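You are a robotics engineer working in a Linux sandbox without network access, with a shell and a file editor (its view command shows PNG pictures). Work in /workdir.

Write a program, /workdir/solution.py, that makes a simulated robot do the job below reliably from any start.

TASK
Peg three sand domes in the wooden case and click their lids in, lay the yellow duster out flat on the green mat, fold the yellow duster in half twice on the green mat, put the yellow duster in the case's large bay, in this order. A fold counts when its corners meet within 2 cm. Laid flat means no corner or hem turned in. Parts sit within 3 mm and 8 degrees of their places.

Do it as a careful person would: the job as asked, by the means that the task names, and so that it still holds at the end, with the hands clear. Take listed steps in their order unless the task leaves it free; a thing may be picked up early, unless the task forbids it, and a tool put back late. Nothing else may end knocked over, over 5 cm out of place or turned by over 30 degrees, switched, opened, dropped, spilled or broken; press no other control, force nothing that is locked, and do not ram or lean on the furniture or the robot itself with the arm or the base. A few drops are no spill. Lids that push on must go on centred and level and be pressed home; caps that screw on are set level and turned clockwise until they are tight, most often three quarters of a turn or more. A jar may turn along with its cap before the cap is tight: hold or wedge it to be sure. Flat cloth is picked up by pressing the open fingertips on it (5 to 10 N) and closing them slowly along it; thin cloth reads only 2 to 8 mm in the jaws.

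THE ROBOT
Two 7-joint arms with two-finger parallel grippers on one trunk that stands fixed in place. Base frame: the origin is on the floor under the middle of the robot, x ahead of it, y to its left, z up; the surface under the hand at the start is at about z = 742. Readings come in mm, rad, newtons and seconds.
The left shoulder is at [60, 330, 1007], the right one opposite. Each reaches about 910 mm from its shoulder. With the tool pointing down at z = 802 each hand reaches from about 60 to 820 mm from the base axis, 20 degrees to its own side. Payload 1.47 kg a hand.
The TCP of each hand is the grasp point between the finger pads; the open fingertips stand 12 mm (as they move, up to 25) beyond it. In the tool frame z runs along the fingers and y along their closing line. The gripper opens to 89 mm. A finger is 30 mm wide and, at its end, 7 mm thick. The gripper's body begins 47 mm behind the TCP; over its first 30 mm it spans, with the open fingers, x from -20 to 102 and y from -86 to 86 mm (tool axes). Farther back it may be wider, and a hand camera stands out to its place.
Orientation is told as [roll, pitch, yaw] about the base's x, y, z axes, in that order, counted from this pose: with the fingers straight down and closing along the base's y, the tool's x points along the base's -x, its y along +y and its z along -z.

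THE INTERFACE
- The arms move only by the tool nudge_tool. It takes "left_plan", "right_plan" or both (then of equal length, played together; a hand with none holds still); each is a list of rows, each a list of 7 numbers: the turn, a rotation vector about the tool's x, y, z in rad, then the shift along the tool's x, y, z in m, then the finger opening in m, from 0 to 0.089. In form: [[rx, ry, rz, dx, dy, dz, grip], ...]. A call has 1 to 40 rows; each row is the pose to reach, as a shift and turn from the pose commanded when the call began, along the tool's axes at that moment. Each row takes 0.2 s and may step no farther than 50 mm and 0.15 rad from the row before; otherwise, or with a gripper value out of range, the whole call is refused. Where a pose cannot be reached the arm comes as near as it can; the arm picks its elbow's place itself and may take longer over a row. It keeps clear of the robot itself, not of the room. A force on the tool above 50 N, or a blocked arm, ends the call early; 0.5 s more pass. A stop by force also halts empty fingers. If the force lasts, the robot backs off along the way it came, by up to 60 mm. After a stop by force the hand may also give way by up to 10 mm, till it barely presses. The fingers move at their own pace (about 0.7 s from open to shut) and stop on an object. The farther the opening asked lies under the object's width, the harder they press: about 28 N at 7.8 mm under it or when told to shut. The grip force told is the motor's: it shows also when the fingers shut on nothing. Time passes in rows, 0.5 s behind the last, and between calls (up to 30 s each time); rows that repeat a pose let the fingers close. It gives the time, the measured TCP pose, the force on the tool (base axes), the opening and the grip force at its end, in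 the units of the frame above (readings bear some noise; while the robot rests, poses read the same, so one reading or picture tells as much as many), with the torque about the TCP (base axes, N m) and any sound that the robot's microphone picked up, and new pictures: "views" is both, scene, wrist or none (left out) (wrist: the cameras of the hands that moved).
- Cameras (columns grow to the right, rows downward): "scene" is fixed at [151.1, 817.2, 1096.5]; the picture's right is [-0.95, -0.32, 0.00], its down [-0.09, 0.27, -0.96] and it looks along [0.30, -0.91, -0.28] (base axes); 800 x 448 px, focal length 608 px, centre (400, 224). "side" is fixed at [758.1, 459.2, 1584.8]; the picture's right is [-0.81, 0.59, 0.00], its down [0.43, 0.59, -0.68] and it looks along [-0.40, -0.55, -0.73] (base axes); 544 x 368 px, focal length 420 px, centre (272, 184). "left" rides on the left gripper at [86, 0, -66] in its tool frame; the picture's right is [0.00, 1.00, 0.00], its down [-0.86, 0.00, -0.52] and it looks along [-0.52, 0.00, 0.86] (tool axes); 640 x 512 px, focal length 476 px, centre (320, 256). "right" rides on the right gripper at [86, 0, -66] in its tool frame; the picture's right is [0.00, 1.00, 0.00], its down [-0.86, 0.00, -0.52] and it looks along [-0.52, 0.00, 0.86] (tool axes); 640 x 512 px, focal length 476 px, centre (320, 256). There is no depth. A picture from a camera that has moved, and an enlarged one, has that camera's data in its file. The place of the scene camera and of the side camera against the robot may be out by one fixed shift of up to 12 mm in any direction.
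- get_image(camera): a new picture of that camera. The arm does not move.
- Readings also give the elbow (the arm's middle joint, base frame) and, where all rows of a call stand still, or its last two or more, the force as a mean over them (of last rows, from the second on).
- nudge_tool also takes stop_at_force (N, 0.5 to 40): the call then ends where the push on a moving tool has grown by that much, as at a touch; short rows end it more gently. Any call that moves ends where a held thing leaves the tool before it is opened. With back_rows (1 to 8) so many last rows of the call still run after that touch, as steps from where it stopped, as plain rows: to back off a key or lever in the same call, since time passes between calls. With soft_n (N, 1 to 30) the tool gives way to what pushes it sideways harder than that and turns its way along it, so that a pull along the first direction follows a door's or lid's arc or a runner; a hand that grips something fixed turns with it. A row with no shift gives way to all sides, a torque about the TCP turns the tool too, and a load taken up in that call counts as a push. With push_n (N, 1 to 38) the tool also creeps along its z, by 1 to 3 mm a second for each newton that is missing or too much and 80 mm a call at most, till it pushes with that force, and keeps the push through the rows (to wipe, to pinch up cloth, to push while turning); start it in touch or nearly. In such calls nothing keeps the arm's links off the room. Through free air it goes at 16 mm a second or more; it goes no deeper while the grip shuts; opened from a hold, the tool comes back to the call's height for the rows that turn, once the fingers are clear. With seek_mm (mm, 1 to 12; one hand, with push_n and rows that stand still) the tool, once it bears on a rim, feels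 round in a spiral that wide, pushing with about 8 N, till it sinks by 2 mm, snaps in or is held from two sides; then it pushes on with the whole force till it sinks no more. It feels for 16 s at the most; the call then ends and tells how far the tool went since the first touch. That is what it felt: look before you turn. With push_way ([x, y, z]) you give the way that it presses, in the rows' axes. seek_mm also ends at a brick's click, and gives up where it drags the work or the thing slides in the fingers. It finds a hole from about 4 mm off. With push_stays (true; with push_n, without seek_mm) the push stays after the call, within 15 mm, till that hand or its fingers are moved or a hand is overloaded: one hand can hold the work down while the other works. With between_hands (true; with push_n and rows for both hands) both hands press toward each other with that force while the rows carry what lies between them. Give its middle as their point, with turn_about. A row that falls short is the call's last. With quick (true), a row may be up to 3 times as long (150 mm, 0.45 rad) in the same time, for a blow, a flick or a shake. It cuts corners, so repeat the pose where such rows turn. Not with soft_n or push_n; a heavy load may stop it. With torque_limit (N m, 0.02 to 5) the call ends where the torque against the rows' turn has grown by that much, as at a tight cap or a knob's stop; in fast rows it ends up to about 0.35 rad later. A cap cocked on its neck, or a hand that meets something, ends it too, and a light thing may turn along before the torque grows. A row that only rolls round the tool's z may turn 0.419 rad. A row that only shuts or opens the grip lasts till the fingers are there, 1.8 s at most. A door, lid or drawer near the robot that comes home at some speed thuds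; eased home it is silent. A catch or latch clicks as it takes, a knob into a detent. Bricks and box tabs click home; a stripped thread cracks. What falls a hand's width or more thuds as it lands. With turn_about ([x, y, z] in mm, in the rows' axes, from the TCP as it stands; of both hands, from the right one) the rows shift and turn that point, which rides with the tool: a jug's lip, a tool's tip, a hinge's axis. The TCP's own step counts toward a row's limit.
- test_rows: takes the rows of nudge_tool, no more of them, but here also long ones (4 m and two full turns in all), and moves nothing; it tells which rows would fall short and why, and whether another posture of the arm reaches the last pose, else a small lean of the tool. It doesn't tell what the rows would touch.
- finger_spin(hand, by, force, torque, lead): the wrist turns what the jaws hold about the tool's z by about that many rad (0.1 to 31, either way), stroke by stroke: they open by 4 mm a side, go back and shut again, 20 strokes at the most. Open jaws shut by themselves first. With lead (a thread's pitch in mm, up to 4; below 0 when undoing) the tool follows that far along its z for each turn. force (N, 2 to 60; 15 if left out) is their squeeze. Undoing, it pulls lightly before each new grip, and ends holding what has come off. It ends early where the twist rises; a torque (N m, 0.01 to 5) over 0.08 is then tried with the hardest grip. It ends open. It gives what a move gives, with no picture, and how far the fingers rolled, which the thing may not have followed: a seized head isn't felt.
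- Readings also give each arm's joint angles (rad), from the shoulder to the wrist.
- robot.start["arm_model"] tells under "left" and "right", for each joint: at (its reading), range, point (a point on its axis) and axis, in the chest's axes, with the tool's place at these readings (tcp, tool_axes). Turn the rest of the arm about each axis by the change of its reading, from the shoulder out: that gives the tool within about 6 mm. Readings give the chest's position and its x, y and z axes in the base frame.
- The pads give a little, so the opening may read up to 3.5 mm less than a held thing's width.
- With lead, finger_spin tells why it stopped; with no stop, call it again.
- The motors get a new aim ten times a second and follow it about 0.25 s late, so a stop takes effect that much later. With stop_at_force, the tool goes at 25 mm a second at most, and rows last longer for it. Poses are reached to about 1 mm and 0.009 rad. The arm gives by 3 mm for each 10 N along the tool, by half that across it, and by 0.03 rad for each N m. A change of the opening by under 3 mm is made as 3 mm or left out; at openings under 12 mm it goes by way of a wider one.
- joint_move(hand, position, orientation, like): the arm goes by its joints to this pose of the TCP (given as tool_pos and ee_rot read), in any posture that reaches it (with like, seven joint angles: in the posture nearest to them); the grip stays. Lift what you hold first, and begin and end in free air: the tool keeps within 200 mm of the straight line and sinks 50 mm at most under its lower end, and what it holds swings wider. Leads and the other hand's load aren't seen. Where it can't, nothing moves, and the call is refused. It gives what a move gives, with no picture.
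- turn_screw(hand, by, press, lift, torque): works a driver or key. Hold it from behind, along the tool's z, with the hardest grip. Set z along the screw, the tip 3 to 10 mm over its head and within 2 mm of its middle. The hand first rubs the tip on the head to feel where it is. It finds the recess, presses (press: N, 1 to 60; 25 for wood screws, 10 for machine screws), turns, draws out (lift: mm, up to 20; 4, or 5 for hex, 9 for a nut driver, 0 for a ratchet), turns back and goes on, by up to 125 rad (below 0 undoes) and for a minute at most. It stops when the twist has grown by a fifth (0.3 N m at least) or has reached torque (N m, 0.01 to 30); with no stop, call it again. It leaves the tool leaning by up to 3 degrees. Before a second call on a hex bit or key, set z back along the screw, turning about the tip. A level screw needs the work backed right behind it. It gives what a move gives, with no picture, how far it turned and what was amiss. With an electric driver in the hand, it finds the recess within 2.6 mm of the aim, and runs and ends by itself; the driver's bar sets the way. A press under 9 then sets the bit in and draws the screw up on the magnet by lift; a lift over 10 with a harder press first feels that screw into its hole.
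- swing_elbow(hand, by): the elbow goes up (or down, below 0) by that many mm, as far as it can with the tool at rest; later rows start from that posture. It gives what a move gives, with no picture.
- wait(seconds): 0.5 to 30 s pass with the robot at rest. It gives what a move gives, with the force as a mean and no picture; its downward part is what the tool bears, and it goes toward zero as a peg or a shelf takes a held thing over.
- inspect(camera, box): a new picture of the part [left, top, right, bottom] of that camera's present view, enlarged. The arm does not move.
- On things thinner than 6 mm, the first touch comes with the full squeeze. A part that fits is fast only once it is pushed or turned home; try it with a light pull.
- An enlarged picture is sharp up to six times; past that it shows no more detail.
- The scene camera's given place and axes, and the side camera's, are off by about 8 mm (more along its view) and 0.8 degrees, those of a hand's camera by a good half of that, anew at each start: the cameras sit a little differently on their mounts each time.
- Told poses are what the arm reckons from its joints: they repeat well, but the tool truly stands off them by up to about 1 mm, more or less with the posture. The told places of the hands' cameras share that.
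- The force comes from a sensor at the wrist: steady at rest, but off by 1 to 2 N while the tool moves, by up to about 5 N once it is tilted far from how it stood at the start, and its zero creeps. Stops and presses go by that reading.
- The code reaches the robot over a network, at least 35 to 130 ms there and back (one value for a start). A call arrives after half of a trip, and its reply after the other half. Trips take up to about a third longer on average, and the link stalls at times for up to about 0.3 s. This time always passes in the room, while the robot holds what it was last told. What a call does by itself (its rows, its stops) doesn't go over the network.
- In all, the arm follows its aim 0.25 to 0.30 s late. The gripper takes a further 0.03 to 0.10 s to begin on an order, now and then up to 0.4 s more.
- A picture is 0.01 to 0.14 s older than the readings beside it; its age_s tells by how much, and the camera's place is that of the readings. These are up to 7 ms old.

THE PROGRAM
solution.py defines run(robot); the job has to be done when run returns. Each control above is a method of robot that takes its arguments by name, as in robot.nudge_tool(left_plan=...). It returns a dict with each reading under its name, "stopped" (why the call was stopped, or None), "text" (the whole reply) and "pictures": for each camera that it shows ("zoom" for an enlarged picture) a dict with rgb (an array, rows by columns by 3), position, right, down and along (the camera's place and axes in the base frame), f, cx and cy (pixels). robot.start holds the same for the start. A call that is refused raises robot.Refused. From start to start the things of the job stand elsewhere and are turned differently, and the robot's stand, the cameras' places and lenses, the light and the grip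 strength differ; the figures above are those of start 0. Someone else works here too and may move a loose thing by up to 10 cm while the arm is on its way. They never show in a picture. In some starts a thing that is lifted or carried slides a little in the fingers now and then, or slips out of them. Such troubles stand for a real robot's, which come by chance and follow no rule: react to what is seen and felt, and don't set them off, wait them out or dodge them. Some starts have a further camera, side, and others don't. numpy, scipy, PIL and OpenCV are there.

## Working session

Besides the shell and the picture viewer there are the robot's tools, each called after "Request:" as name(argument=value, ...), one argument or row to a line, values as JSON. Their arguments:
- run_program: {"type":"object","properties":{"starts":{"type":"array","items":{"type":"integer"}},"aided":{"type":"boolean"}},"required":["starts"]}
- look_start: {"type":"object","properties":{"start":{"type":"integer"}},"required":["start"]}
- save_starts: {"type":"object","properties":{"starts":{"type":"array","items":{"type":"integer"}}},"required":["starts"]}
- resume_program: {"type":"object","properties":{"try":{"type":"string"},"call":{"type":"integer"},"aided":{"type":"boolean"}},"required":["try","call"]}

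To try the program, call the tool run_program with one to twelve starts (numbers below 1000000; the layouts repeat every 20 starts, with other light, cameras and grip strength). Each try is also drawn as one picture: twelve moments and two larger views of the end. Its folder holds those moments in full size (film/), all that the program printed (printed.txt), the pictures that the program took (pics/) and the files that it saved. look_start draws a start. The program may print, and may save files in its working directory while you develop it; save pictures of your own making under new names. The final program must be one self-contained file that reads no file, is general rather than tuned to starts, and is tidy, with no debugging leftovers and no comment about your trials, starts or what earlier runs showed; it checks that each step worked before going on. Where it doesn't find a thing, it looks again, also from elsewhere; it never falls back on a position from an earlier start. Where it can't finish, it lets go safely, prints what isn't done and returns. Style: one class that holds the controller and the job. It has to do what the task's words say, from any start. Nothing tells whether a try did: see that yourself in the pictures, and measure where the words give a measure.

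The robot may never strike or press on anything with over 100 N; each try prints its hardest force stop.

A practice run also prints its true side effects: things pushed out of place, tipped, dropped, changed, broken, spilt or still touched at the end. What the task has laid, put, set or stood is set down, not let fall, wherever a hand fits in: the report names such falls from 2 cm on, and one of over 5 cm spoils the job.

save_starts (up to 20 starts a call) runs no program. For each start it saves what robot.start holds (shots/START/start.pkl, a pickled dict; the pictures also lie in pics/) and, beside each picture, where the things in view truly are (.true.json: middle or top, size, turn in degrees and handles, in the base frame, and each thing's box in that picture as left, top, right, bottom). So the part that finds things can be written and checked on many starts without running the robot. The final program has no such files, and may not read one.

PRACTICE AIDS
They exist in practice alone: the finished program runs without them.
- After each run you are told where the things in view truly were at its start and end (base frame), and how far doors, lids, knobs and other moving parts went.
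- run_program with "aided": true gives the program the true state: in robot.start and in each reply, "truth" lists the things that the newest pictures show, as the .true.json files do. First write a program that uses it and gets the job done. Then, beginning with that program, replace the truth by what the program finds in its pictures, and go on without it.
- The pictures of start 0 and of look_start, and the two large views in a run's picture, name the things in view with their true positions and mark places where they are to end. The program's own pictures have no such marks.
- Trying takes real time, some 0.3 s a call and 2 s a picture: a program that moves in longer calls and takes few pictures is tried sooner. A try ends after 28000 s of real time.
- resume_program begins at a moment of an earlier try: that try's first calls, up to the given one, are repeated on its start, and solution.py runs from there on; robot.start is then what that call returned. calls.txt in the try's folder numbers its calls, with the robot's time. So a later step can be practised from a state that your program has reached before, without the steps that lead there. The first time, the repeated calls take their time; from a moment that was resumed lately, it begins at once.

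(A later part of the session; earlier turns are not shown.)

```bash
cd /workdir; cut -c1-190 runs/054_start146/log.txt | grep -vE "line|held|slid|elbow|joints off" | sed -n 30,110p
```

```text
 166.0 in [0.3 0.4 0.8] l [328.1, 67.5, 787.8] o[-3.14, -0.0, 0.0] F[-0.1, -0.2, 0.0] w41.2 ff21.2
 168.7 target [-0.1 -0.  -0. ] peg [327.1  68.5 755.3] tilt 0.0 az -0.08 match 0.59 score 36 
 175.1 in [-0.1 -0.2  2.2] l [327.3, 66.2, 789.1] o[-3.14, -0.0, -0.01] F[0.0, -0.2, -0.1] w41.2 ff20.6
 177.8 target [-0.1  0.1 -0. ] peg [327.   68.6 755.3] tilt 0.0 az 0.15 match 0.59 score 36 
 185.0 in [-0.2  0.5 -5.3] l [327.8, 67.6, 781.6] o[-3.14, 0.01, 0.01] F[0.3, 0.3, 0.3] w41.2 ff21.0
 195.4 seat [1.6 0.4 0.5] dome [327.8  68.5 766.5] tilt 0.7 az 0.41 match 0.53 score 142 
 195.4 STEP click the lids in
 197.5 OVER case [438.95, -0.3, -0.0] board [403.8, 200.43, 0.03] {'dome': [], 'lid': [[308, 175], [474, 169], [363, 158]]}
 203.0 top lid [310.2 173.6 756.6] tilt 0.8 az 0.74 match 0.89 score 104 true [310.0, 173.0, 756.0] 0
 206.9 both lid [310.4 173.6 757.1] tilt 0.4 az 0.18 match 0.73 score 184 true [310.0, 173.0, 756.0] 0
 206.9 grasp yaw -3.73 pitch 0.00 0.00 off 0.0 depth 3.7 gap 2.9 cost 0.0 [4 4 4 4 4]
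 215.8 gripped [ 0.3 -0.9  0.1] l [310.8, 172.7, 778.0] o[-3.73, -0.01, -0.0] F[0.0, -0.1, -0.1] w14.4 ff18.6
 220.5 target [-0.7  1.5  0. ] dome [327.2 -67.3 766. ] tilt 0.1 az 1.90 match 0.68 score 85 
 226.9 in [ 0.   0.8 -1.4] l [328.8, -68.2, 809.8] o[-3.14, -0.01, -0.0] F[0.5, 0.3, 0.3] w14.4 ff18.3
 232.5 collar [326.5 -68.1 784.3] 193.9 228.5 22
 237.1 on handle 2.7 l [326.4, -68.3, 818.4] o[-4.12, -0.0, 0.0] F[0.0, 0.0, 0.5] w0.0 ff17.4
 239.1 pressed 1.6 l [326.6, -68.5, 817.3] o[-4.12, 0.01, -0.0] F[-1.2, 1.2, 9.9] w0.0 ff17.6
 242.1 collar [326.8 -67.6 784.3] 183.7 209.0 19
 246.6 on handle 2.7 l [326.8, -68.3, 818.4] o[-4.12, -0.0, -0.0] F[0.1, 0.2, 1.0] w0.0 ff17.8
 249.1 pressed 0.3 l [325.8, -70.2, 816.0] o[-4.13, 0.01, -0.01] F[-3.1, 0.9, 16.4] w0.0 ff17.8
 250.1 short left 11.2 0.012 []
 251.9 collar [330.  -66.6 784.3] 166.8 194.5 17
 256.6 on handle 2.8 l [330.1, -66.6, 818.5] o[-4.11, 0.0, -0.0] F[-0.2, -0.2, 0.1] w0.0 ff17.8
 259.7 pressed 2.1 l [330.8, -67.8, 817.8] o[-4.11, 0.01, -0.01] F[-3.4, 6.7, 26.8] w0.0 ff18.6
 260.9 short left 14.7 0.013 []
 262.8 collar [326.5 -67.8 784.3] 204.7 227.5 23
 267.3 OVER case [439.28, -0.72, 0.0] board [403.88, 201.74, 0.03] {'dome': [], 'lid': [[474, 169], [363, 158]]}
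 272.9 top lid [473.4 171.4 756.5] tilt 0.7 az 0.20 match 0.88 score 103 true [473.0, 169.0, 756.0] 0
 276.1 both lid [473.6 171.4 756.5] tilt 0.3 az -0.12 match 0.68 score 175 true [473.0, 169.0, 756.0] 0
 276.1 grasp yaw -3.53 pitch 0.00 0.00 off 0.0 depth 3.7 gap 2.9 cost 0.0 [4 4 4 4 4]
 284.5 gripped [ 0.8  0.7 -0.3] l [474.6, 172.0, 777.6] o[-3.53, -0.01, 0.0] F[0.1, 0.0, 0.2] w14.4 ff15.1
 289.4 target [-0.6 -1.1  0. ] dome [3.27e+02 3.00e-01 7.66e+02] tilt 0.2 az 2.17 match 0.67 score 83 
 290.9 target [-0.  -0.1  0. ] dome [3.27e+02 2.00e-01 7.66e+02] tilt 0.2 az 2.03 match 0.66 score 80 
 297.1 in [0.3 0.1 0.3] l [327.6, -1.4, 810.8] o[-3.14, 0.0, 0.01] F[0.2, -0.5, 0.3] w14.4 ff15.5
 299.6 target [ 0.1 -0.   0. ] dome [3.271e+02 2.000e-01 7.660e+02] tilt 0.2 az 1.88 match 0.68 score 83 
 305.9 in [ 0.9  0.  -0.4] l [328.3, -1.2, 810.0] o[-3.14, -0.01, 0.01] F[0.0, 0.6, 0.7] w14.4 ff15.0
 308.4 target [-0.1  0.   0. ] dome [3.27e+02 2.00e-01 7.66e+02] tilt 0.2 az 1.90 match 0.67 score 82 
 314.7 in [0.7 0.  0.4] l [327.7, -1.7, 810.7] o[-3.14, -0.0, 0.01] F[0.0, 0.1, 0.0] w14.4 ff15.1
 317.2 target [-0.  0.  0.] dome [3.27e+02 2.00e-01 7.66e+02] tilt 0.2 az 1.98 match 0.68 score 84 
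 323.3 in [ 0.5 -0.2  1.1] l [328.2, -1.7, 811.4] o[-3.14, -0.0, 0.01] F[0.1, 0.0, 0.2] w14.4 ff15.2
 325.8 target [ 0.  -0.2  0. ] dome [327.  -0. 766.] tilt 0.2 az 2.02 match 0.67 score 83 
 332.2 in [ 0.9  0.  -0.1] l [328.0, -1.2, 810.2] o[-3.14, -0.01, 0.01] F[0.3, 0.3, 0.9] w14.4 ff15.1
 333.3 TROUBLE a lid does not go in
 334.5 set down at [563. 171. 742.] yaw -3.45 tip 0.00 tilt 0.01 drop -1.5
 347.8 OVER case [439.49, -0.47, 0.0] board [404.03, 200.88, 0.03] {'dome': [], 'lid': [[563, 167], [363, 159]]}
 352.9 top lid [563.7 171.  749.4] tilt 0.9 az 0.45 match 0.93 score 127 true [563.0, 168.0, 748.0] 0
 356.0 both lid [563.9 170.8 748.7] tilt 0.3 az 0.21 match 0.74 score 191 true [563.0, 168.0, 748.0] 0
 356.0 grasp yaw -3.48 pitch 0.00 0.00 off 0.0 depth 3.7 gap 3.0 cost 0.0 [4 4 4 4 4]
 364.2 gripped [-0.2 -0.2 -0.1] l [563.8, 170.7, 769.8] o[-3.48, -0.0, -0.0] F[-0.2, 0.0, 0.2] w14.0 ff15.7
 369.6 target [ 2.5 -6.7  0. ] dome [3.27e+02 1.00e-01 7.66e+02] tilt 0.2 az 1.80 match 0.69 score 87 
 371.2 target [0.  0.4 0. ] dome [3.27e+02 6.00e-01 7.66e+02] tilt 0.2 az 2.01 match 0.65 score 79 
 377.4 in [ 0.7  0.2 -0.2] l [327.8, -0.7, 809.9] o[-3.18, -0.01, -0.01] F[0.2, -0.1, 0.8] w14.0 ff16.1
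 379.9 target [-0.1 -0.4  0. ] dome [3.269e+02 2.000e-01 7.660e+02] tilt 0.2 az 1.92 match 0.67 score 83 
 386.3 in [ 0.5  0.7 -0.1] l [327.7, -0.6, 809.9] o[-3.18, -0.0, -0.01] F[0.0, 0.0, 0.4] w14.0 ff15.4
 388.8 target [0.1 0.2 0. ] dome [3.27e+02 3.00e-01 7.66e+02] tilt 0.2 az 2.08 match 0.66 score 80 
 394.9 in [-0.2 -0.1  1.5] l [326.6, -1.7, 811.5] o[-3.19, -0.01, -0.01] F[0.0, -0.2, 0.1] w14.0 ff15.9
 397.4 target [ 0.1 -0.1  0. ] dome [3.271e+02 2.000e-01 7.660e+02] tilt 0.2 az 2.08 match 0.67 score 82 
 403.6 in [ 0.1 -0.2  0.4] l [327.5, -1.3, 810.5] o[-3.19, -0.0, 0.0] F[0.0, 0.0, 0.1] w14.0 ff15.4
 406.1 target [-0.1 -0.1  0. ] dome [3.27e+02 1.00e-01 7.66e+02] tilt 0.2 az 1.93 match 0.67 score 83 
 412.5 in [ 0.7  0.1 -0.2] l [327.4, -0.6, 809.9] o[-3.19, -0.0, 0.0] F[0.0, -0.1, 0.6] w14.0 ff15.9
 413.6 TROUBLE a lid does not go in
 414.6 set down at [372. 314. 742.] yaw -3.19 tip 0.00 tilt 0.01 drop -1.3
 430.0 OVER case [439.4, -0.2, 0.0] board [403.87, 202.38, 0.03] {'dome': [], 'lid': [[373, 311], [362, 159]]}
 436.0 top lid [372.5 313.2 749.1] tilt 0.7 az 2.12 match 0.92 score 126 true [373.0, 312.0, 748.0] 0
 439.3 both lid [372.7 313.2 748.8] tilt 0.2 az 0.80 match 0.77 score 212 true [373.0, 312.0, 748.0] 0
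 439.3 grasp yaw -3.24 pitch 0.00 0.00 off 0.0 depth 3.7 gap 3.0 cost 0.0 [4 4 4 4 4]
 447.0 gripped [-0.   0.1  0.1] l [372.7, 313.3, 770.0] o[-3.24, -0.0, -0.0] F[-0.1, -0.2, 0.1] w14.0 ff19.8
 452.8 target [-0.5  0.9  0. ] dome [3.267e+02 4.000e-01 7.660e+02] tilt 0.2 az 1.87 match 0.69 score 86 
 459.0 in [ 0.3  0.  -1.4] l [327.9, -1.0, 809.9] o[-3.14, 0.0, 0.01] F[1.0, 0.2, 2.1] w14.0 ff19.7
 464.5 collar [ 3.273e+02 -6.000e-01  7.843e+02] 218.8 212.5 18
 469.2 on handle 1.0 l [327.6, -0.4, 816.7] o[-4.03, -0.0, 0.0] F[0.2, 0.0, 0.8] w0.0 ff17.8
 471.5 pressed -1.0 l [327.9, -0.7, 814.7] o[-4.03, 0.0, 0.0] F[-0.3, 2.2, 10.2] w0.0 ff16.3 heard: snap
 474.4 collar [328.4   1.  784.3] 215.8 199.5 17
 476.3 OVER case [439.39, -0.76, 0.0] board [403.93, 201.9, 0.03] {'dome': [], 'lid': [[362, 158]]}
 482.3 top lid [363.7 159.  756.6] tilt 0.8 az 0.15 match 0.87 score 101 true [364.0, 158.0, 756.0] 0
 485.4 both lid [363.8 159.1 757.1] tilt 0.3 az 1.06 match 0.70 score 175 true [364.0, 158.0, 756.0] 0
 485.4 grasp yaw -3.63 pitch 0.00 0.00 off 0.0 depth 3.7 gap 3.0 cost 0.0 [4 4 4 4 4]
 493.6 gripped [-0.1 -0.2  0.1] l [363.8, 159.0, 778.0] o[-3.63, -0.0, -0.0] F[-0.1, -0.3, 0.1] w14.4 ff18.7
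 498.2 target [-1.1 -1.   0. ] dome [326.7  67.9 766. ] tilt 0.2 az 1.94 match 0.66 score 81 
 499.8 target [ 0.4 -0.   0. ] dome [327.1  67.8 766. ] tilt 0.2 az 1.94 match 0.68 score 84 
 505.8 in [ 0.  -0.6  1.1] l [327.1, 65.5, 812.5] o[-3.14, 0.0, 0.02] F[0.2, -0.2, 0.1] w14.4 ff18.5
```

```bash
cd /workdir; cut -c1-200 runs/054_start158/log.txt | grep -vE "  line|elbow|joints off" | head -90; cat src/d_0survey.py
```

```text
   0.0 MODE {'smooth': 0.012, 'allow': (9.5, 20, 20), 'limit': 1350}
   0.0 STEP find the mat and the case
  21.8 CAL [-1.5, 4.2, 0.4, -3.9, 5.7, 3.1, 0.4, -0.2, 5.5, 2.7, 10.8, 8.0, -2.4, 6.0, -0.4] [0.33 0.45 0.47 0.63 0.44 0.45 0.46 0.35]
  21.8 mat [ 346. -458.] near 396.1896885920729
  21.8 STEP peg the domes
  25.6 OVER case [538.8, 199.97, -0.0] board [507.59, 406.45, -0.07] {'dome': [[409, 450], [606, 453], [624, 390]], 'lid': [[407, 362], [529, 362], [504, 428], [380, 462]]}
  32.4 top dome [397.9 457.3 763.5] tilt 16.5 az 3.06 match 0.80 score 107 true [399.0, 456.0, 765.0] 16
  35.4 both dome [398.  457.3 764.7] tilt 16.3 az 3.06 match 0.72 score 191 true [399.0, 456.0, 765.0] 16
  35.4 grasp yaw -2.85 pitch 0.10 0.00 off -4.0 depth 5.0 gap 12.6 cost 4.0 [4 4 4 4 4]
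  44.0 gripped [ 0.4 -0.1  0.3] l [398.7, 459.3, 783.4] o[-2.85, 0.19, -0.05] F[-0.2, 0.2, 0.2] w40.8 ff24.5
  49.1 STOPPED stopped in row 13 (left hand): the held thing left the tool; the commanded pose is now the measured one []
  49.1 TROUBLE stopped in row 13 (left hand): the held thing left the tool; the commanded pose is now the measured one
  54.3 OVER case [539.01, 200.07, 0.0] board [507.95, 406.65, -0.07] {'dome': [[606, 453], [420, 163], [625, 391], [764, 410]], 'lid': [[409, 362], [529, 362], [505, 428], [620, 485]]}
  59.9 top dome [608.2 467.7 762.5] tilt 15.1 az 1.27 match 0.73 score 94 true [609.0, 467.0, 765.0] 15
  62.5 both dome [607.9 467.6 764.3] tilt 14.8 az 1.27 match 0.69 score 178 true [609.0, 467.0, 765.0] 15
  62.5 grasp yaw -2.36 pitch 0.00 0.00 off 0.0 depth 9.0 gap 7.0 cost 0.1 [4 4 4 4 4]
  72.2 gripped [ 0.4 -0.3  0.6] l [609.4, 470.8, 778.5] o[-2.36, -0.08, -0.25] F[-0.3, 0.3, 0.8] w41.2 ff24.1
  75.0 STOPPED stopped in row 1 (left hand): the held thing left the tool; the commanded pose is now the measured one []
  75.0 TROUBLE stopped in row 1 (left hand): the held thing left the tool; the commanded pose is now the measured one
  79.6 OVER case [538.87, 200.05, 0.0] board [507.58, 406.34, -0.07] {'dome': [[420, 162], [623, 390], [697, 553]], 'lid': [[407, 363], [528, 362], [504, 428]]}
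  84.8 top dome [423.  166.  766.9] tilt 1.7 az 1.06 match 0.61 score 75 true [424.0, 166.0, 766.0] 0
  87.3 both dome [422.8 166.3 766.1] tilt 0.6 az 0.38 match 0.56 score 145 true [424.0, 166.0, 766.0] 0
  87.3 grasp yaw -3.54 pitch 0.00 0.00 off 0.0 depth 9.0 gap 1.5 cost 0.0 [3.4 3.8 3.  4.  2.6]
  95.9 gripped [ 0.3  0.  -0. ] l [423.3, 166.4, 780.1] o[-3.54, -0.01, -0.0] F[-0.1, -0.1, 0.6] w40.4 ff24.2
  98.6 STOPPED stopped in row 3 (left hand): the held thing left the tool; the commanded pose is now the measured one []
  98.6 TROUBLE stopped in row 3 (left hand): the held thing left the tool; the commanded pose is now the measured one
 103.2 OVER case [539.17, 199.78, 0.0] board [507.99, 406.25, -0.07] {'dome': [[436, 187], [625, 390], [698, 552]], 'lid': [[410, 361], [529, 362], [505, 428], [424, 158]]}
 108.6 top dome [429.9 178.  765.9] tilt 18.2 az -1.45 match 0.62 score 71 true [431.0, 178.0, 771.0] 15
 112.4 both dome [429.7 178.6 770.3] tilt 14.6 az -1.45 match 0.66 score 165 true [431.0, 178.0, 771.0] 15
 112.4 grasp yaw -3.24 pitch 0.00 0.00 off 0.0 depth 9.0 gap 4.2 cost 0.0 [4 4 4 4 4]
 121.7 gripped [-0.3 -0.5  0.1] l [429.8, 174.6, 784.1] o[-3.24, -0.03, 0.25] F[-0.2, -0.1, -0.4] w40.8 ff25.2
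 125.8 held [-0.   0.1 -0.7] dome [426.3 131.8 829.7] tilt 0.2 az 2.51 match 0.67 score 82 
 125.8 slid dome [426.5 131.8 830. ] tilt 0.2 az 1.34 match 0.68 score 84 
 125.8 target [ 0.5 -0.8  0. ] peg [427.4 131.5 755.3] tilt 0.1 az 0.13 match 0.54 score 31 
 131.9 in [-0.   0.4  0.7] l [427.1, 132.1, 787.7] o[-3.15, 0.0, -0.0] F[-0.1, -0.2, 0.0] w40.4 ff24.4
 134.5 held [ 0.1 -0.  -0.2] dome [427.1 130.7 828.5] tilt 0.4 az 0.30 match 0.68 score 84 
 134.5 slid dome [427.2 130.7 828.6] tilt 0.4 az 0.21 match 0.68 score 84 
 134.5 target [-0.   0.2  0. ] peg [427.3 131.7 755.3] tilt 0.0 az -0.11 match 0.50 score 27 
 141.6 in [-0.6 -0.3 -6.7] l [426.3, 131.6, 780.1] o[-3.14, -0.0, -0.0] F[0.1, -0.2, 0.0] w40.4 ff24.9
 151.8 seat [-0.1 -0.  -0.6] dome [426.8 132.3 765.4] tilt 0.2 az 0.56 match 0.51 score 139 
 153.8 OVER case [539.27, 200.29, -0.0] board [507.96, 406.8, -0.07] {'dome': [[625, 390], [698, 555], [768, 411]], 'lid': [[408, 363], [529, 362], [505, 428]]}
 159.0 top dome [620.5 390.2 767.9] tilt 9.6 az -0.12 match 0.50 score 49 true [622.0, 389.0, 765.0] 15
 161.8 both dome [620.9 390.3 764.5] tilt 13.6 az -0.10 match 0.62 score 150 true [622.0, 389.0, 765.0] 15
 161.8 grasp yaw -3.05 pitch 0.00 0.00 off 0.0 depth 9.0 gap 8.7 cost 0.0 [4 4 4 4 4]
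 171.6 gripped [ 0.3  0.4 -0.2] l [624.6, 390.3, 778.1] o[-3.05, -0.24, 0.02] F[0.0, -0.1, 0.1] w40.4 ff24.0
 176.8 held [-0.3  0.  -0. ] dome [424.8 201.5 826.8] tilt 5.3 az -0.01 match 0.36 score 21 
 176.8 slid dome [428.8 201.5 826.7] tilt 1.2 az -0.03 match 0.65 score 78 
 176.8 target [ 1.  -1.1 -0. ] peg [426.8 199.8 755.3] tilt 0.0 az 0.03 match 0.38 score 14 
 178.2 held [0.6 0.  0.2] dome [427.8 199.4 829.1] tilt 0.5 az 2.62 match 0.66 score 80 
 178.2 slid dome [428.  199.4 829.2] tilt 0.4 az 2.58 match 0.66 score 80 
 178.2 target [ 0.9  0.3 -0. ] peg [427.7 200.1 755.3] tilt 0.0 az 0.14 match 0.39 score 15 
 184.3 in [-0.1 -0.1  0.4] l [423.5, 199.9, 788.0] o[-3.15, 0.02, -0.0] F[-0.2, 0.1, 0.0] w40.4 ff24.4
 187.0 held [0.1 0.1 0.1] dome [427.4 200.  828.6] tilt 0.2 az 0.05 match 0.67 score 81 
 187.0 slid dome [427.5 200.  828.7] tilt 0.4 az -0.14 match 0.64 score 76 
 187.0 target [-0.3 -0.3 -0. ] peg [427.4 199.8 755.3] tilt 0.0 az 0.13 match 0.42 score 19 
 193.8 in [-0.4 -0.2 -6.8] l [422.8, 199.6, 780.9] o[-3.14, 0.01, 0.01] F[0.0, -0.1, 0.6] w40.4 ff24.6
 204.1 seat [ 1.1 -0.7 -0.2] dome [426.8 200.2 765.8] tilt 0.3 az -0.19 match 0.53 score 147 
 209.3 OVER case [539.43, 200.11, 0.0] board [507.9, 406.57, -0.07] {'dome': [[698, 553]], 'lid': [[408, 363], [505, 428], [529, 362]]}
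 215.3 top dome [696.4 557.4 762.1] tilt 3.4 az -2.38 match 0.37 score 25 true [698.0, 557.0, 762.0] 98
 217.9 both dome [696.4 557.  762.2] tilt 78.7 az -2.09 match 0.33 score 38 true [698.0, 557.0, 762.0] 98
 221.1 OVER case [538.55, 198.3, 0.0] board [507.03, 406.01, -0.07] {'dome': [[701, 471]], 'lid': [[409, 361], [528, 362], [505, 428]]}
 226.8 top dome [710.3 467.6 764. ] tilt 163.3 az -2.24 match 0.19 score -6 true [698.0, 557.0, 762.0] 98
 230.1 OVER case [539.4, 200.06, -0.0] board [507.94, 405.56, -0.07] {'dome': [[774, 312]], 'lid': [[408, 364], [529, 362], [505, 429]]}
 236.1 top dome [769.6 317.1 764.5] tilt 163.4 az -0.80 match 0.20 score -6 true [698.0, 557.0, 762.0] 98
 238.6 OVER case [539.16, 197.22, -0.0] board [507.82, 406.22, -0.07] {'dome': [[700, 559], [825, 487]], 'lid': [[409, 361], [529, 361], [504, 428]]}
 245.0 top dome [813.  475.4 764.6] tilt 165.7 az 2.55 match 0.17 score -9 true [698.0, 557.0, 762.0] 98
 247.5 top dome [695.8 556.6 761.5] tilt 82.4 az -2.28 match 0.33 score 15 true [698.0, 557.0, 762.0] 98
 250.1 both dome [696.  556.7 761.2] tilt 89.3 az -2.18 match 0.42 score 51 true [698.0, 557.0, 762.0] 98
 253.3 OVER case [538.63, 200.1, -0.0] board [507.02, 406.12, -0.07] {'dome': [], 'lid': [[410, 361], [529, 362], [505, 428]]}
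Not done: peg the domes; click the lids in; flatten, fold and stow the duster (2 of 3 domes are in place).
 259.5 FINISHED
 259.5 GAPS final [[-15, -7, 1], [-113, -25, 20], [-16, 1, 56], [145, 30, 1]] near [56.0, 101.0, 56.0, 164.0] max 264

    # ------------------------------------------------------------------ finding the things

    def mat_mask(self, pic):
        red, blue, light = self.tints(pic, 2.0)
        return ((abs(red) < 0.15) & (abs(blue) < 0.15) & (light > -0.8)).astype(np.uint8)

    def grid_pixels(self, pic):
        """Pixels on the lines of the mat's grid."""
        mat = cv2.erode(self.mat_mask(pic), np.ones((11, 11), np.uint8)) > 0
        smooth = cv2.GaussianBlur(np.log(pic['rgb'].astype(np.float32).mean(2) + 3), (0, 0), 1.5)
        xx, yy, xy = (cv2.Sobel(smooth, -1, *d) for d in ((2, 0), (0, 2), (1, 1)))
        ridge = np.hypot((xx - yy) / 2, xy) - (xx + yy) / 2
        pixels = np.argwhere(mat & (ridge > np.percentile(ridge[mat], 96)))[:, ::-1]
        return pixels[np.linspace(0, len(pixels) - 1, 1500).astype(int)]

    def calibrate(self, pics):
        """Finds how the cameras sit on the hands: all pictures must show one and the same square grid on the mat."""
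        pixels = [self.grid_pixels(pic) for pic in pics]

        def on_mat(x):
            errors = dict(zip(HANDS, x[:12].reshape(2, 6)))
            return [on_plane(self.mounted(pic, errors[pic['hand']]), uv, TABLE) for pic, uv in zip(pics, pixels)]

        def off_grid(x):
            return wrap(local(np.concatenate(on_mat(x)), grid + x[12:] * [1, 1, 0.001]), GRID)

        def wave(angle):
            return np.exp(2j * np.pi / GRID * local(first, np.r_[first.mean(0)[:2], angle])).mean(0)

        x = np.zeros(15)
        first = on_mat(x)[0]
        angle = max(np.arange(-0.8, 0.8, 0.01), key=lambda a: abs(wave(a)).sum())
        grid = np.r_[placed(np.angle(wave(angle)) * GRID / 2 / np.pi, np.r_[first.mean(0)[:2], angle]), angle]
        for gate in (14, 8, 4, 2.5, 2):
            off = abs(off_grid(x))
            on_line = (off < gate) & (off[:, ::-1] > gate)
            x = least_squares(lambda x: np.r_[off_grid(x)[on_line] / 2, x[:12] / np.tile(np.repeat([3, 5], 3), 2)], x,
                              loss='soft_l1', max_nfev=5).x
        self.log('CAL', np.round(x, 1).tolist(), np.round(np.median(abs(off_grid(x)).min(1).reshape(-1, 1500), 1), 2))  #dbg
        self.mounts = dict(zip(HANDS, x[:12].reshape(2, 6)))

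    def plan_view(self, pic, layers, z, cell):
        """The places of a grid of cells at height z, and layers of a picture at these places (zero where unseen)."""
        middle = on_plane(pic, [pic['cx'], pic['cy']], z)
        steps = np.arange(-0.85, 0.85, cell / norm(middle - pic['position'])) * norm(middle - pic['position'])
        places = middle + np.stack(np.meshgrid(steps, steps, [0], indexing='ij'), -1)[:, :, 0]
        pixels = project(pic, places).astype(np.float32)
        seen = self.in_view(pic, pixels)
        return places, np.stack([cv2.remap(layer.astype(np.float32), pixels, None, cv2.INTER_LINEAR) * seen for layer in layers], -1)

    def mat_corner(self, pics):
        """The near right corner of as much of the mat as the pictures show."""
        seen = []
        for pic in pics:
            mat = cv2.morphologyEx(self.mat_mask(pic), cv2.MORPH_OPEN, np.ones((15, 15), np.uint8))
            labels = cv2.connectedComponents(mat)[1]
            seen.append(on_plane(pic, np.argwhere(labels == np.bincount(labels[labels > 0]).argmax())[::7, ::-1], TABLE))
        return np.percentile(np.concatenate(seen)[:, :2], 0.02, axis=0)

    def find_box(self, pic, half, top, pattern, turn):
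        """The pose of the box whose pattern (weights of wood and of maroon at its own places) fits the picture best,
        and how well it fits. The box is taken to lie beside the case, once that is known."""
        red, blue, _ = self.tints(pic)
        wood = (abs(red - 0.62) < 0.22) & (blue > -0.42)
        places, layers = self.plan_view(pic, [1.0 * wood - self.mat_mask(pic), red > 0.84], top - 4, 4.0)
        if half is BOARD_HALF:
            layers[(abs(local(places, self.case)) < CASE_HALF + 10).all(-1)] = 0
        steps = np.arange(-55, 56) * 4.0
        around, best = np.stack(np.meshgrid(steps, steps, indexing='ij'), -1), (-1, None)
        for angle in np.arange(-turn / 2, turn / 2, 0.06):
            weights = np.stack(pattern(local(around, np.array([0, 0, angle]))), -1).astype(np.float32)
            scores = sum(cv2.filter2D(layers[..., k], -1, weights[..., k], borderType=cv2.BORDER_CONSTANT) for k in (0, 1))
            score = scores.max() / (abs(weights[..., 0]).sum() + np.maximum(weights[..., 1], 0).sum())
            if score > best[0]:
                best = score, np.r_[places.reshape(-1, 3)[scores.argmax(), :2], angle]
        return self.refine_box(pic, half, top, best[1]), best[0]

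    def refine_box(self, pic, half, top, pose):
        """Draws the outline of a box that stands on the mat onto the picture's edges."""
        ways = np.repeat([[1, 0], [0, 1], [-1, 0], [0, -1]], 40, 0)
        points = (ways + ways[:, ::-1] * np.tile(np.linspace(-0.93, 0.93, 40), 4)[:, None]) * half
        mat = self.mat_mask(pic)
        for reach in (4, 3, 2, 1.5, 1, 1):
            xy, out = placed(points, pose), placed(ways, pose) - pose[:2]
            facing = ((pic['position'][:2] - xy) * out).sum(1) > 0
            edge = np.c_[xy, np.where(facing, TABLE, top)]
            along = project(pic, edge + np.cross(UP, np.c_[out, 0 * facing])) - project(pic, edge)
            pixels, normals = project(pic, edge), unit(along) @ [[0, 1], [-1, 0]]
            scale = ((project(pic, edge + np.c_[out, 0 * facing]) - pixels) * normals).sum(1)
            off, weight = self.nearest_edges(pic, pixels, normals, reach * abs(scale).mean(), 1.0)
            beyond = (pixels + normals * (scale * 9)[:, None]).astype(np.float32)
            weight = weight * self.in_view(pic, pixels) * cv2.remap(mat, beyond[None], None, cv2.INTER_NEAREST)[0]
            rows = np.r_[np.c_[out, cross(xy - pose[:2], out), off / scale] * weight[:, None], np.diag([0.3, 0.3, 30, 0])]
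            pose = pose + np.linalg.lstsq(rows[:, :3], rows[:, 3], rcond=None)[0]
        return pose

    def find_case(self, pic):
        def pattern(xy):
            body, near = ((abs(xy) < CASE_HALF + margin).all(-1) for margin in (0, 25))
            bay = (abs(xy - [PEG_OFFSET, 0]) < [PEG_BAY_HALF, BAY_HALF]).all(-1)
            return 1.0 * (body & ~bay) - (near & ~body), 4.0 * bay - 1.0 * (near & ~bay)

        return self.find_box(pic, CASE_HALF, CASE_TOP, pattern, 2 * np.pi)

    def find_board(self, pic):
        def pattern(xy):
            body, near = ((abs(xy) < BOARD_HALF + margin).all(-1) for margin in (0, 30))
            return 2.0 * body - near, 0.0 * body

        return self.find_box(pic, BOARD_HALF, BOARD_TOP, pattern, np.pi)

    def spots_of(self, pic, layer, z, inner, outer, least):
        """The places on the mat round which a layer is higher at the inner radius than at the outer, on most sides;
        the strongest first."""
        places, view = self.plan_view(pic, [layer, np.ones_like(layer)], z, 1.0)
        view = cv2.GaussianBlur(view, (0, 0), 1.8)
        inside, around = (np.stack([np.roll(view, np.round(r * heading(a)).astype(int), (0, 1)) for a in np.arange(12) * np.pi / 6])
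                          for r in (inner, outer))
        steps = np.sort((inside[..., 0] - around[..., 0]) * around[..., 1], 0)
        scores = steps[1:5].mean(0) * (places[..., 0] > self.mat[0] + 8)
        found = []
        while scores.max() > least:
            found.append(places.reshape(-1, 3)[scores.argmax()])
            scores[norm(places - found[-1]) < 1.2 * outer] = 0
        return found

    def free_places(self, pic, room):
        """Places with so much bare mat all round them."""
        places, mat = self.plan_view(pic, [self.mat_mask(pic)], TABLE, 5.0)
        return places[5 * cv2.distanceTransform((mat[..., 0] > 0.5).astype(np.uint8), cv2.DIST_L2, 3) > room]

    def survey(self):
        """Looks at the mat from far and near with both hands, for the cameras' true places and the room to work in."""
        aims = {'left': at([430, 210], TABLE), 'right': at([490, -200], TABLE)}
        for h in HANDS:
            self.posture(h, *self.view_pose(h, aims[h], 560, -1.5 * np.pi))
        self.shift(HANDS, 0, grip=89)
        pics = [self.picture(h) for h in HANDS]
        self.mat = self.mat_corner(pics)
        self.case = self.find_case(pics[0])[0]
        self.travel({'left': (*self.view_pose('left', at(self.case[:2] + [0, 230], TABLE), 380, -np.pi), 89),
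                     'right': (*self.view_pose('right', at([500, self.case[1] - 500], TABLE), 450, -np.pi), 89)})
        pics += [self.picture(h) for h in HANDS]
        self.mat = self.mat_corner(pics)
        self.wall = self.mat[1] - 30
        self.near_x = max(self.mat[0] + 25, 330 + 0.5 * max(0, self.wall + 620))
        self.left_y = self.case[1] - 170
        for h, aside in zip(HANDS, (280, -300)):
            free = np.concatenate([self.free_places(pic, 60) for pic in pics if pic['hand'] == h])
            if len(free):
                aims[h] = free[norm(free[:, :2] - [520, self.case[1] + aside]).argmin()]
        for turn in (1.4, -1.4):
            self.travel({h: (*self.view_pose(h, aims[h], far, self.easy_yaw(h, aims[h]) + turn, CAMERA_TILT), 89)
                         for h, far in zip(HANDS, (190, 240))})
            pics += [self.picture(h) for h in HANDS]
        self.calibrate(pics)
        self.log('mat', np.round(self.mat), 'near', self.near_x)  #dbg

    def look_over(self, attempt=0):
        """Finds the case and the board from above, and the likely places of loose domes and lids.
        Later attempts look from elsewhere."""
        aside = np.array([0, 90]) + (attempt > 0) * 90 * heading(2.4 * attempt)
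        for _ in range(3):
            pose = self.view_pose('left', at(self.case[:2] + aside, TABLE), 540, -1.5 * np.pi)
            self.travel({'left': (*pose, 89), 'right': self.rest_pose('right')}, 860)
            self.tidy_arm('left')
            pic = self.picture('left')
            case, score = self.find_case(pic)
            if score > 0.6:
                break
            aside = np.array([0, 0]) if aside.any() else self.random.uniform(-150, 150, 2)
            self.case = case if score > 0.35 else self.case
        else:
            raise Trouble('the case is not to be seen')
        self.case = case
        board, score = self.find_board(pic)
        self.board = board if score > 0.45 else None
        self.free = self.free_places(pic, 50)
        red, blue, light = self.tints(pic)
        pale = (np.clip(blue / 0.35 + 0.85, 0, 1) * (light > 0.1) * (abs(red - 0.48) < 0.23)).astype(np.float32)
        domes = self.spots_of(pic, light + np.maximum(red - 0.4, 0) < -1.15, TABLE + 24, 14, 33, 0.2)
        lids = self.spots_of(pic, cv2.morphologyEx(pale, cv2.MORPH_OPEN, np.ones((3, 3))), TABLE + 10, 3, 11, 0.18)
        pegs = [self.peg(k) for k in range(3)]
        lids = [p for p in lids if all(norm(np.cross(p - d, unit(d - pic['position']))) > 24 for d in domes)
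                and all(norm(p - peg) > 17 for peg in pegs)]
        domes = [p for p in domes if all(norm(p - peg) > 30 for peg, has in zip(pegs, self.pegged) if has)]
        self.loose = {'dome': domes, 'lid': lids}
        self.log('OVER case', np.round(self.case, 2).tolist(), 'board', np.round(board, 2).tolist(), {k: [np.round(p[:2]).astype(int).tolist() for p in v] for k, v in self.loose.items()})  #dbg

    def peg(self, k):
        return at(placed([PEG_OFFSET, PEG_ROW[k]], self.case), PEG_TOP)
```

```bash
cd /workdir; cut -c1-170 runs/054_start146/log.txt | grep -vE "elbow|joints off" | sed -n '1,6p;78,135p'; ls runs/054_start146 | head; ls runs/054_start146/pics | wc -l
```

```text
   0.0 MODE {'smooth': 0.012, 'allow': (9.5, 20, 20), 'limit': 1350}
   0.0 STEP find the mat and the case
  30.3 CAL [-5.4, -0.2, 3.0, 0.8, 7.1, 1.0, 2.6, -1.2, 3.2, 3.8, -3.6, 1.7, -0.2, -1.1, -1.8] [0.42 0.33 1.43 0.33 0.5  0.33 0.52 0.32]
  30.3 mat [ 243. -657.] near 330.0
  30.3 STEP peg the domes
  38.8 OVER case [439.3, 0.12, 0.0] board [403.76, 202.42, 0.03] {'dome': [[300, 211], [473, 231], [407, 259]], 'lid': [[308, 175], [494, 249], [474, 170], [363, 159], [4
 220.5 held [-0.2 -0.1 -0.2] lid [327.8 -68.7 817.1] tilt 1.7 az 2.76 match 0.28 score 4 
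 220.5 slid lid [327.3 -67.2 817.8] tilt 0.6 az 2.94 match 0.65 score 66 
 220.5 target [-0.7  1.5  0. ] dome [327.2 -67.3 766. ] tilt 0.1 az 1.90 match 0.68 score 85 
 222.0   line [ 0.   -0.05 12.14]
 223.1   line [0.1  0.15 8.34]
 224.1   line [0.4  0.05 4.94]
 225.2   line [0.3  0.05 3.04]
 226.9 in [ 0.   0.8 -1.4] l [328.8, -68.2, 809.8] o[-3.14, -0.01, -0.0] F[0.5, 0.3, 0.3] w14.4 ff18.3
 232.5 collar [326.5 -68.1 784.3] 193.9 228.5 22
 237.1 on handle 2.7 l [326.4, -68.3, 818.4] o[-4.12, -0.0, 0.0] F[0.0, 0.0, 0.5] w0.0 ff17.4
 239.1 pressed 1.6 l [326.6, -68.5, 817.3] o[-4.12, 0.01, -0.0] F[-1.2, 1.2, 9.9] w0.0 ff17.6
 242.1 collar [326.8 -67.6 784.3] 183.7 209.0 19
 246.6 on handle 2.7 l [326.8, -68.3, 818.4] o[-4.12, -0.0, -0.0] F[0.1, 0.2, 1.0] w0.0 ff17.8
 249.1 pressed 0.3 l [325.8, -70.2, 816.0] o[-4.13, 0.01, -0.01] F[-3.1, 0.9, 16.4] w0.0 ff17.8
 250.1 short left 11.2 0.012 []
 251.9 collar [330.  -66.6 784.3] 166.8 194.5 17
 256.6 on handle 2.8 l [330.1, -66.6, 818.5] o[-4.11, 0.0, -0.0] F[-0.2, -0.2, 0.1] w0.0 ff17.8
 259.7 pressed 2.1 l [330.8, -67.8, 817.8] o[-4.11, 0.01, -0.01] F[-3.4, 6.7, 26.8] w0.0 ff18.6
 260.9 short left 14.7 0.013 []
 262.8 collar [326.5 -67.8 784.3] 204.7 227.5 23
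 267.3 OVER case [439.28, -0.72, 0.0] board [403.88, 201.74, 0.03] {'dome': [], 'lid': [[474, 169], [363, 158]]}
 272.9 top lid [473.4 171.4 756.5] tilt 0.7 az 0.20 match 0.88 score 103 true [473.0, 169.0, 756.0] 0
 276.1 both lid [473.6 171.4 756.5] tilt 0.3 az -0.12 match 0.68 score 175 true [473.0, 169.0, 756.0] 0
 276.1 grasp yaw -3.53 pitch 0.00 0.00 off 0.0 depth 3.7 gap 2.9 cost 0.0 [4 4 4 4 4]
 284.5 gripped [ 0.8  0.7 -0.3] l [474.6, 172.0, 777.6] o[-3.53, -0.01, 0.0] F[0.1, 0.0, 0.2] w14.4 ff15.1
 289.4 held [-0.1 -0.1 -0. ] lid [327.2   2.1 816.3] tilt 1.1 az 2.52 match 0.29 score 6 
 289.4 slid lid [327.3   3.6 817.5] tilt 0.5 az 2.00 match 0.67 score 68 
 289.4 target [-0.6 -1.1  0. ] dome [3.27e+02 3.00e-01 7.66e+02] tilt 0.2 az 2.17 match 0.67 score 83 
 290.9 held [ 0.3 -0.   0.2] lid [3.272e+02 6.000e-01 8.159e+02] tilt 0.2 az -1.38 match 0.66 score 66 
 290.9 slid lid [3.273e+02 6.000e-01 8.160e+02] tilt 0.3 az -1.67 match 0.67 score 68 
 290.9 target [-0.  -0.1  0. ] dome [3.27e+02 2.00e-01 7.66e+02] tilt 0.2 az 2.03 match 0.66 score 80 
 292.4   line [-0.16 -0.07 11.93]
 293.5   line [-0.36 -0.17  7.53]
 294.5   line [0.34 0.53 4.53]
 295.6   line [-0.16 -0.27  3.33]
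 297.1 in [0.3 0.1 0.3] l [327.6, -1.4, 810.8] o[-3.14, 0.0, 0.01] F[0.2, -0.5, 0.3] w14.4 ff15.5
 299.6 held [-0.   0.2 -0. ] lid [ 3.269e+02 -7.000e-01  8.168e+02] tilt 0.4 az -1.71 match 0.67 score 69 
 299.6 slid lid [ 3.269e+02 -8.000e-01  8.168e+02] tilt 0.4 az -1.68 match 0.67 score 69 
 299.6 target [ 0.1 -0.   0. ] dome [3.271e+02 2.000e-01 7.660e+02] tilt 0.2 az 1.88 match 0.68 score 83 
 301.1   line [-0.13  0.55 11.66]
 302.2   line [ 0.27 -0.25  8.56]
 303.2   line [-0.63  0.15  5.36]
 304.3   line [ 0.17 -0.05  2.96]
 305.9 in [ 0.9  0.  -0.4] l [328.3, -1.2, 810.0] o[-3.14, -0.01, 0.01] F[0.0, 0.6, 0.7] w14.4 ff15.0
 308.4 held [ 0.1 -0.  -0.1] lid [ 3.265e+02 -2.000e-01  8.166e+02] tilt 0.3 az -2.32 match 0.66 score 68 
 308.4 slid lid [ 3.266e+02 -2.000e-01  8.167e+02] tilt 0.4 az -2.45 match 0.67 score 68 
 308.4 target [-0.1  0.   0. ] dome [3.27e+02 2.00e-01 7.66e+02] tilt 0.2 az 1.90 match 0.67 score 82 
 310.0   line [-0.7  -0.28 12.07]
 311.1   line [-0.4  -0.18  8.27]
 312.1   line [ 0.1  -0.38  4.67]
 313.2   line [-0.1  -0.28  3.67]
 314.7 in [0.7 0.  0.4] l [327.7, -1.7, 810.7] o[-3.14, -0.0, 0.01] F[0.0, 0.1, 0.0] w14.4 ff15.1
 317.2 held [ 0.  -0.2 -0.1] lid [326.8  -0.  816.7] tilt 0.1 az 2.95 match 0.67 score 68 
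 317.2 slid lid [326.9  -0.  816.8] tilt 0.2 az 2.93 match 0.67 score 68 
 317.2 target [-0.  0.  0.] dome [3.27e+02 2.00e-01 7.66e+02] tilt 0.2 az 1.98 match 0.68 score 84 
 318.7   line [-0.32  0.15 11.94]
 319.7   line [-0.72  0.05  8.54]
 320.8   line [ 0.08 -0.15  5.14]
calls.txt
film
film.png
log.txt
pics
printed.txt
solution.py
track.txt
484
```

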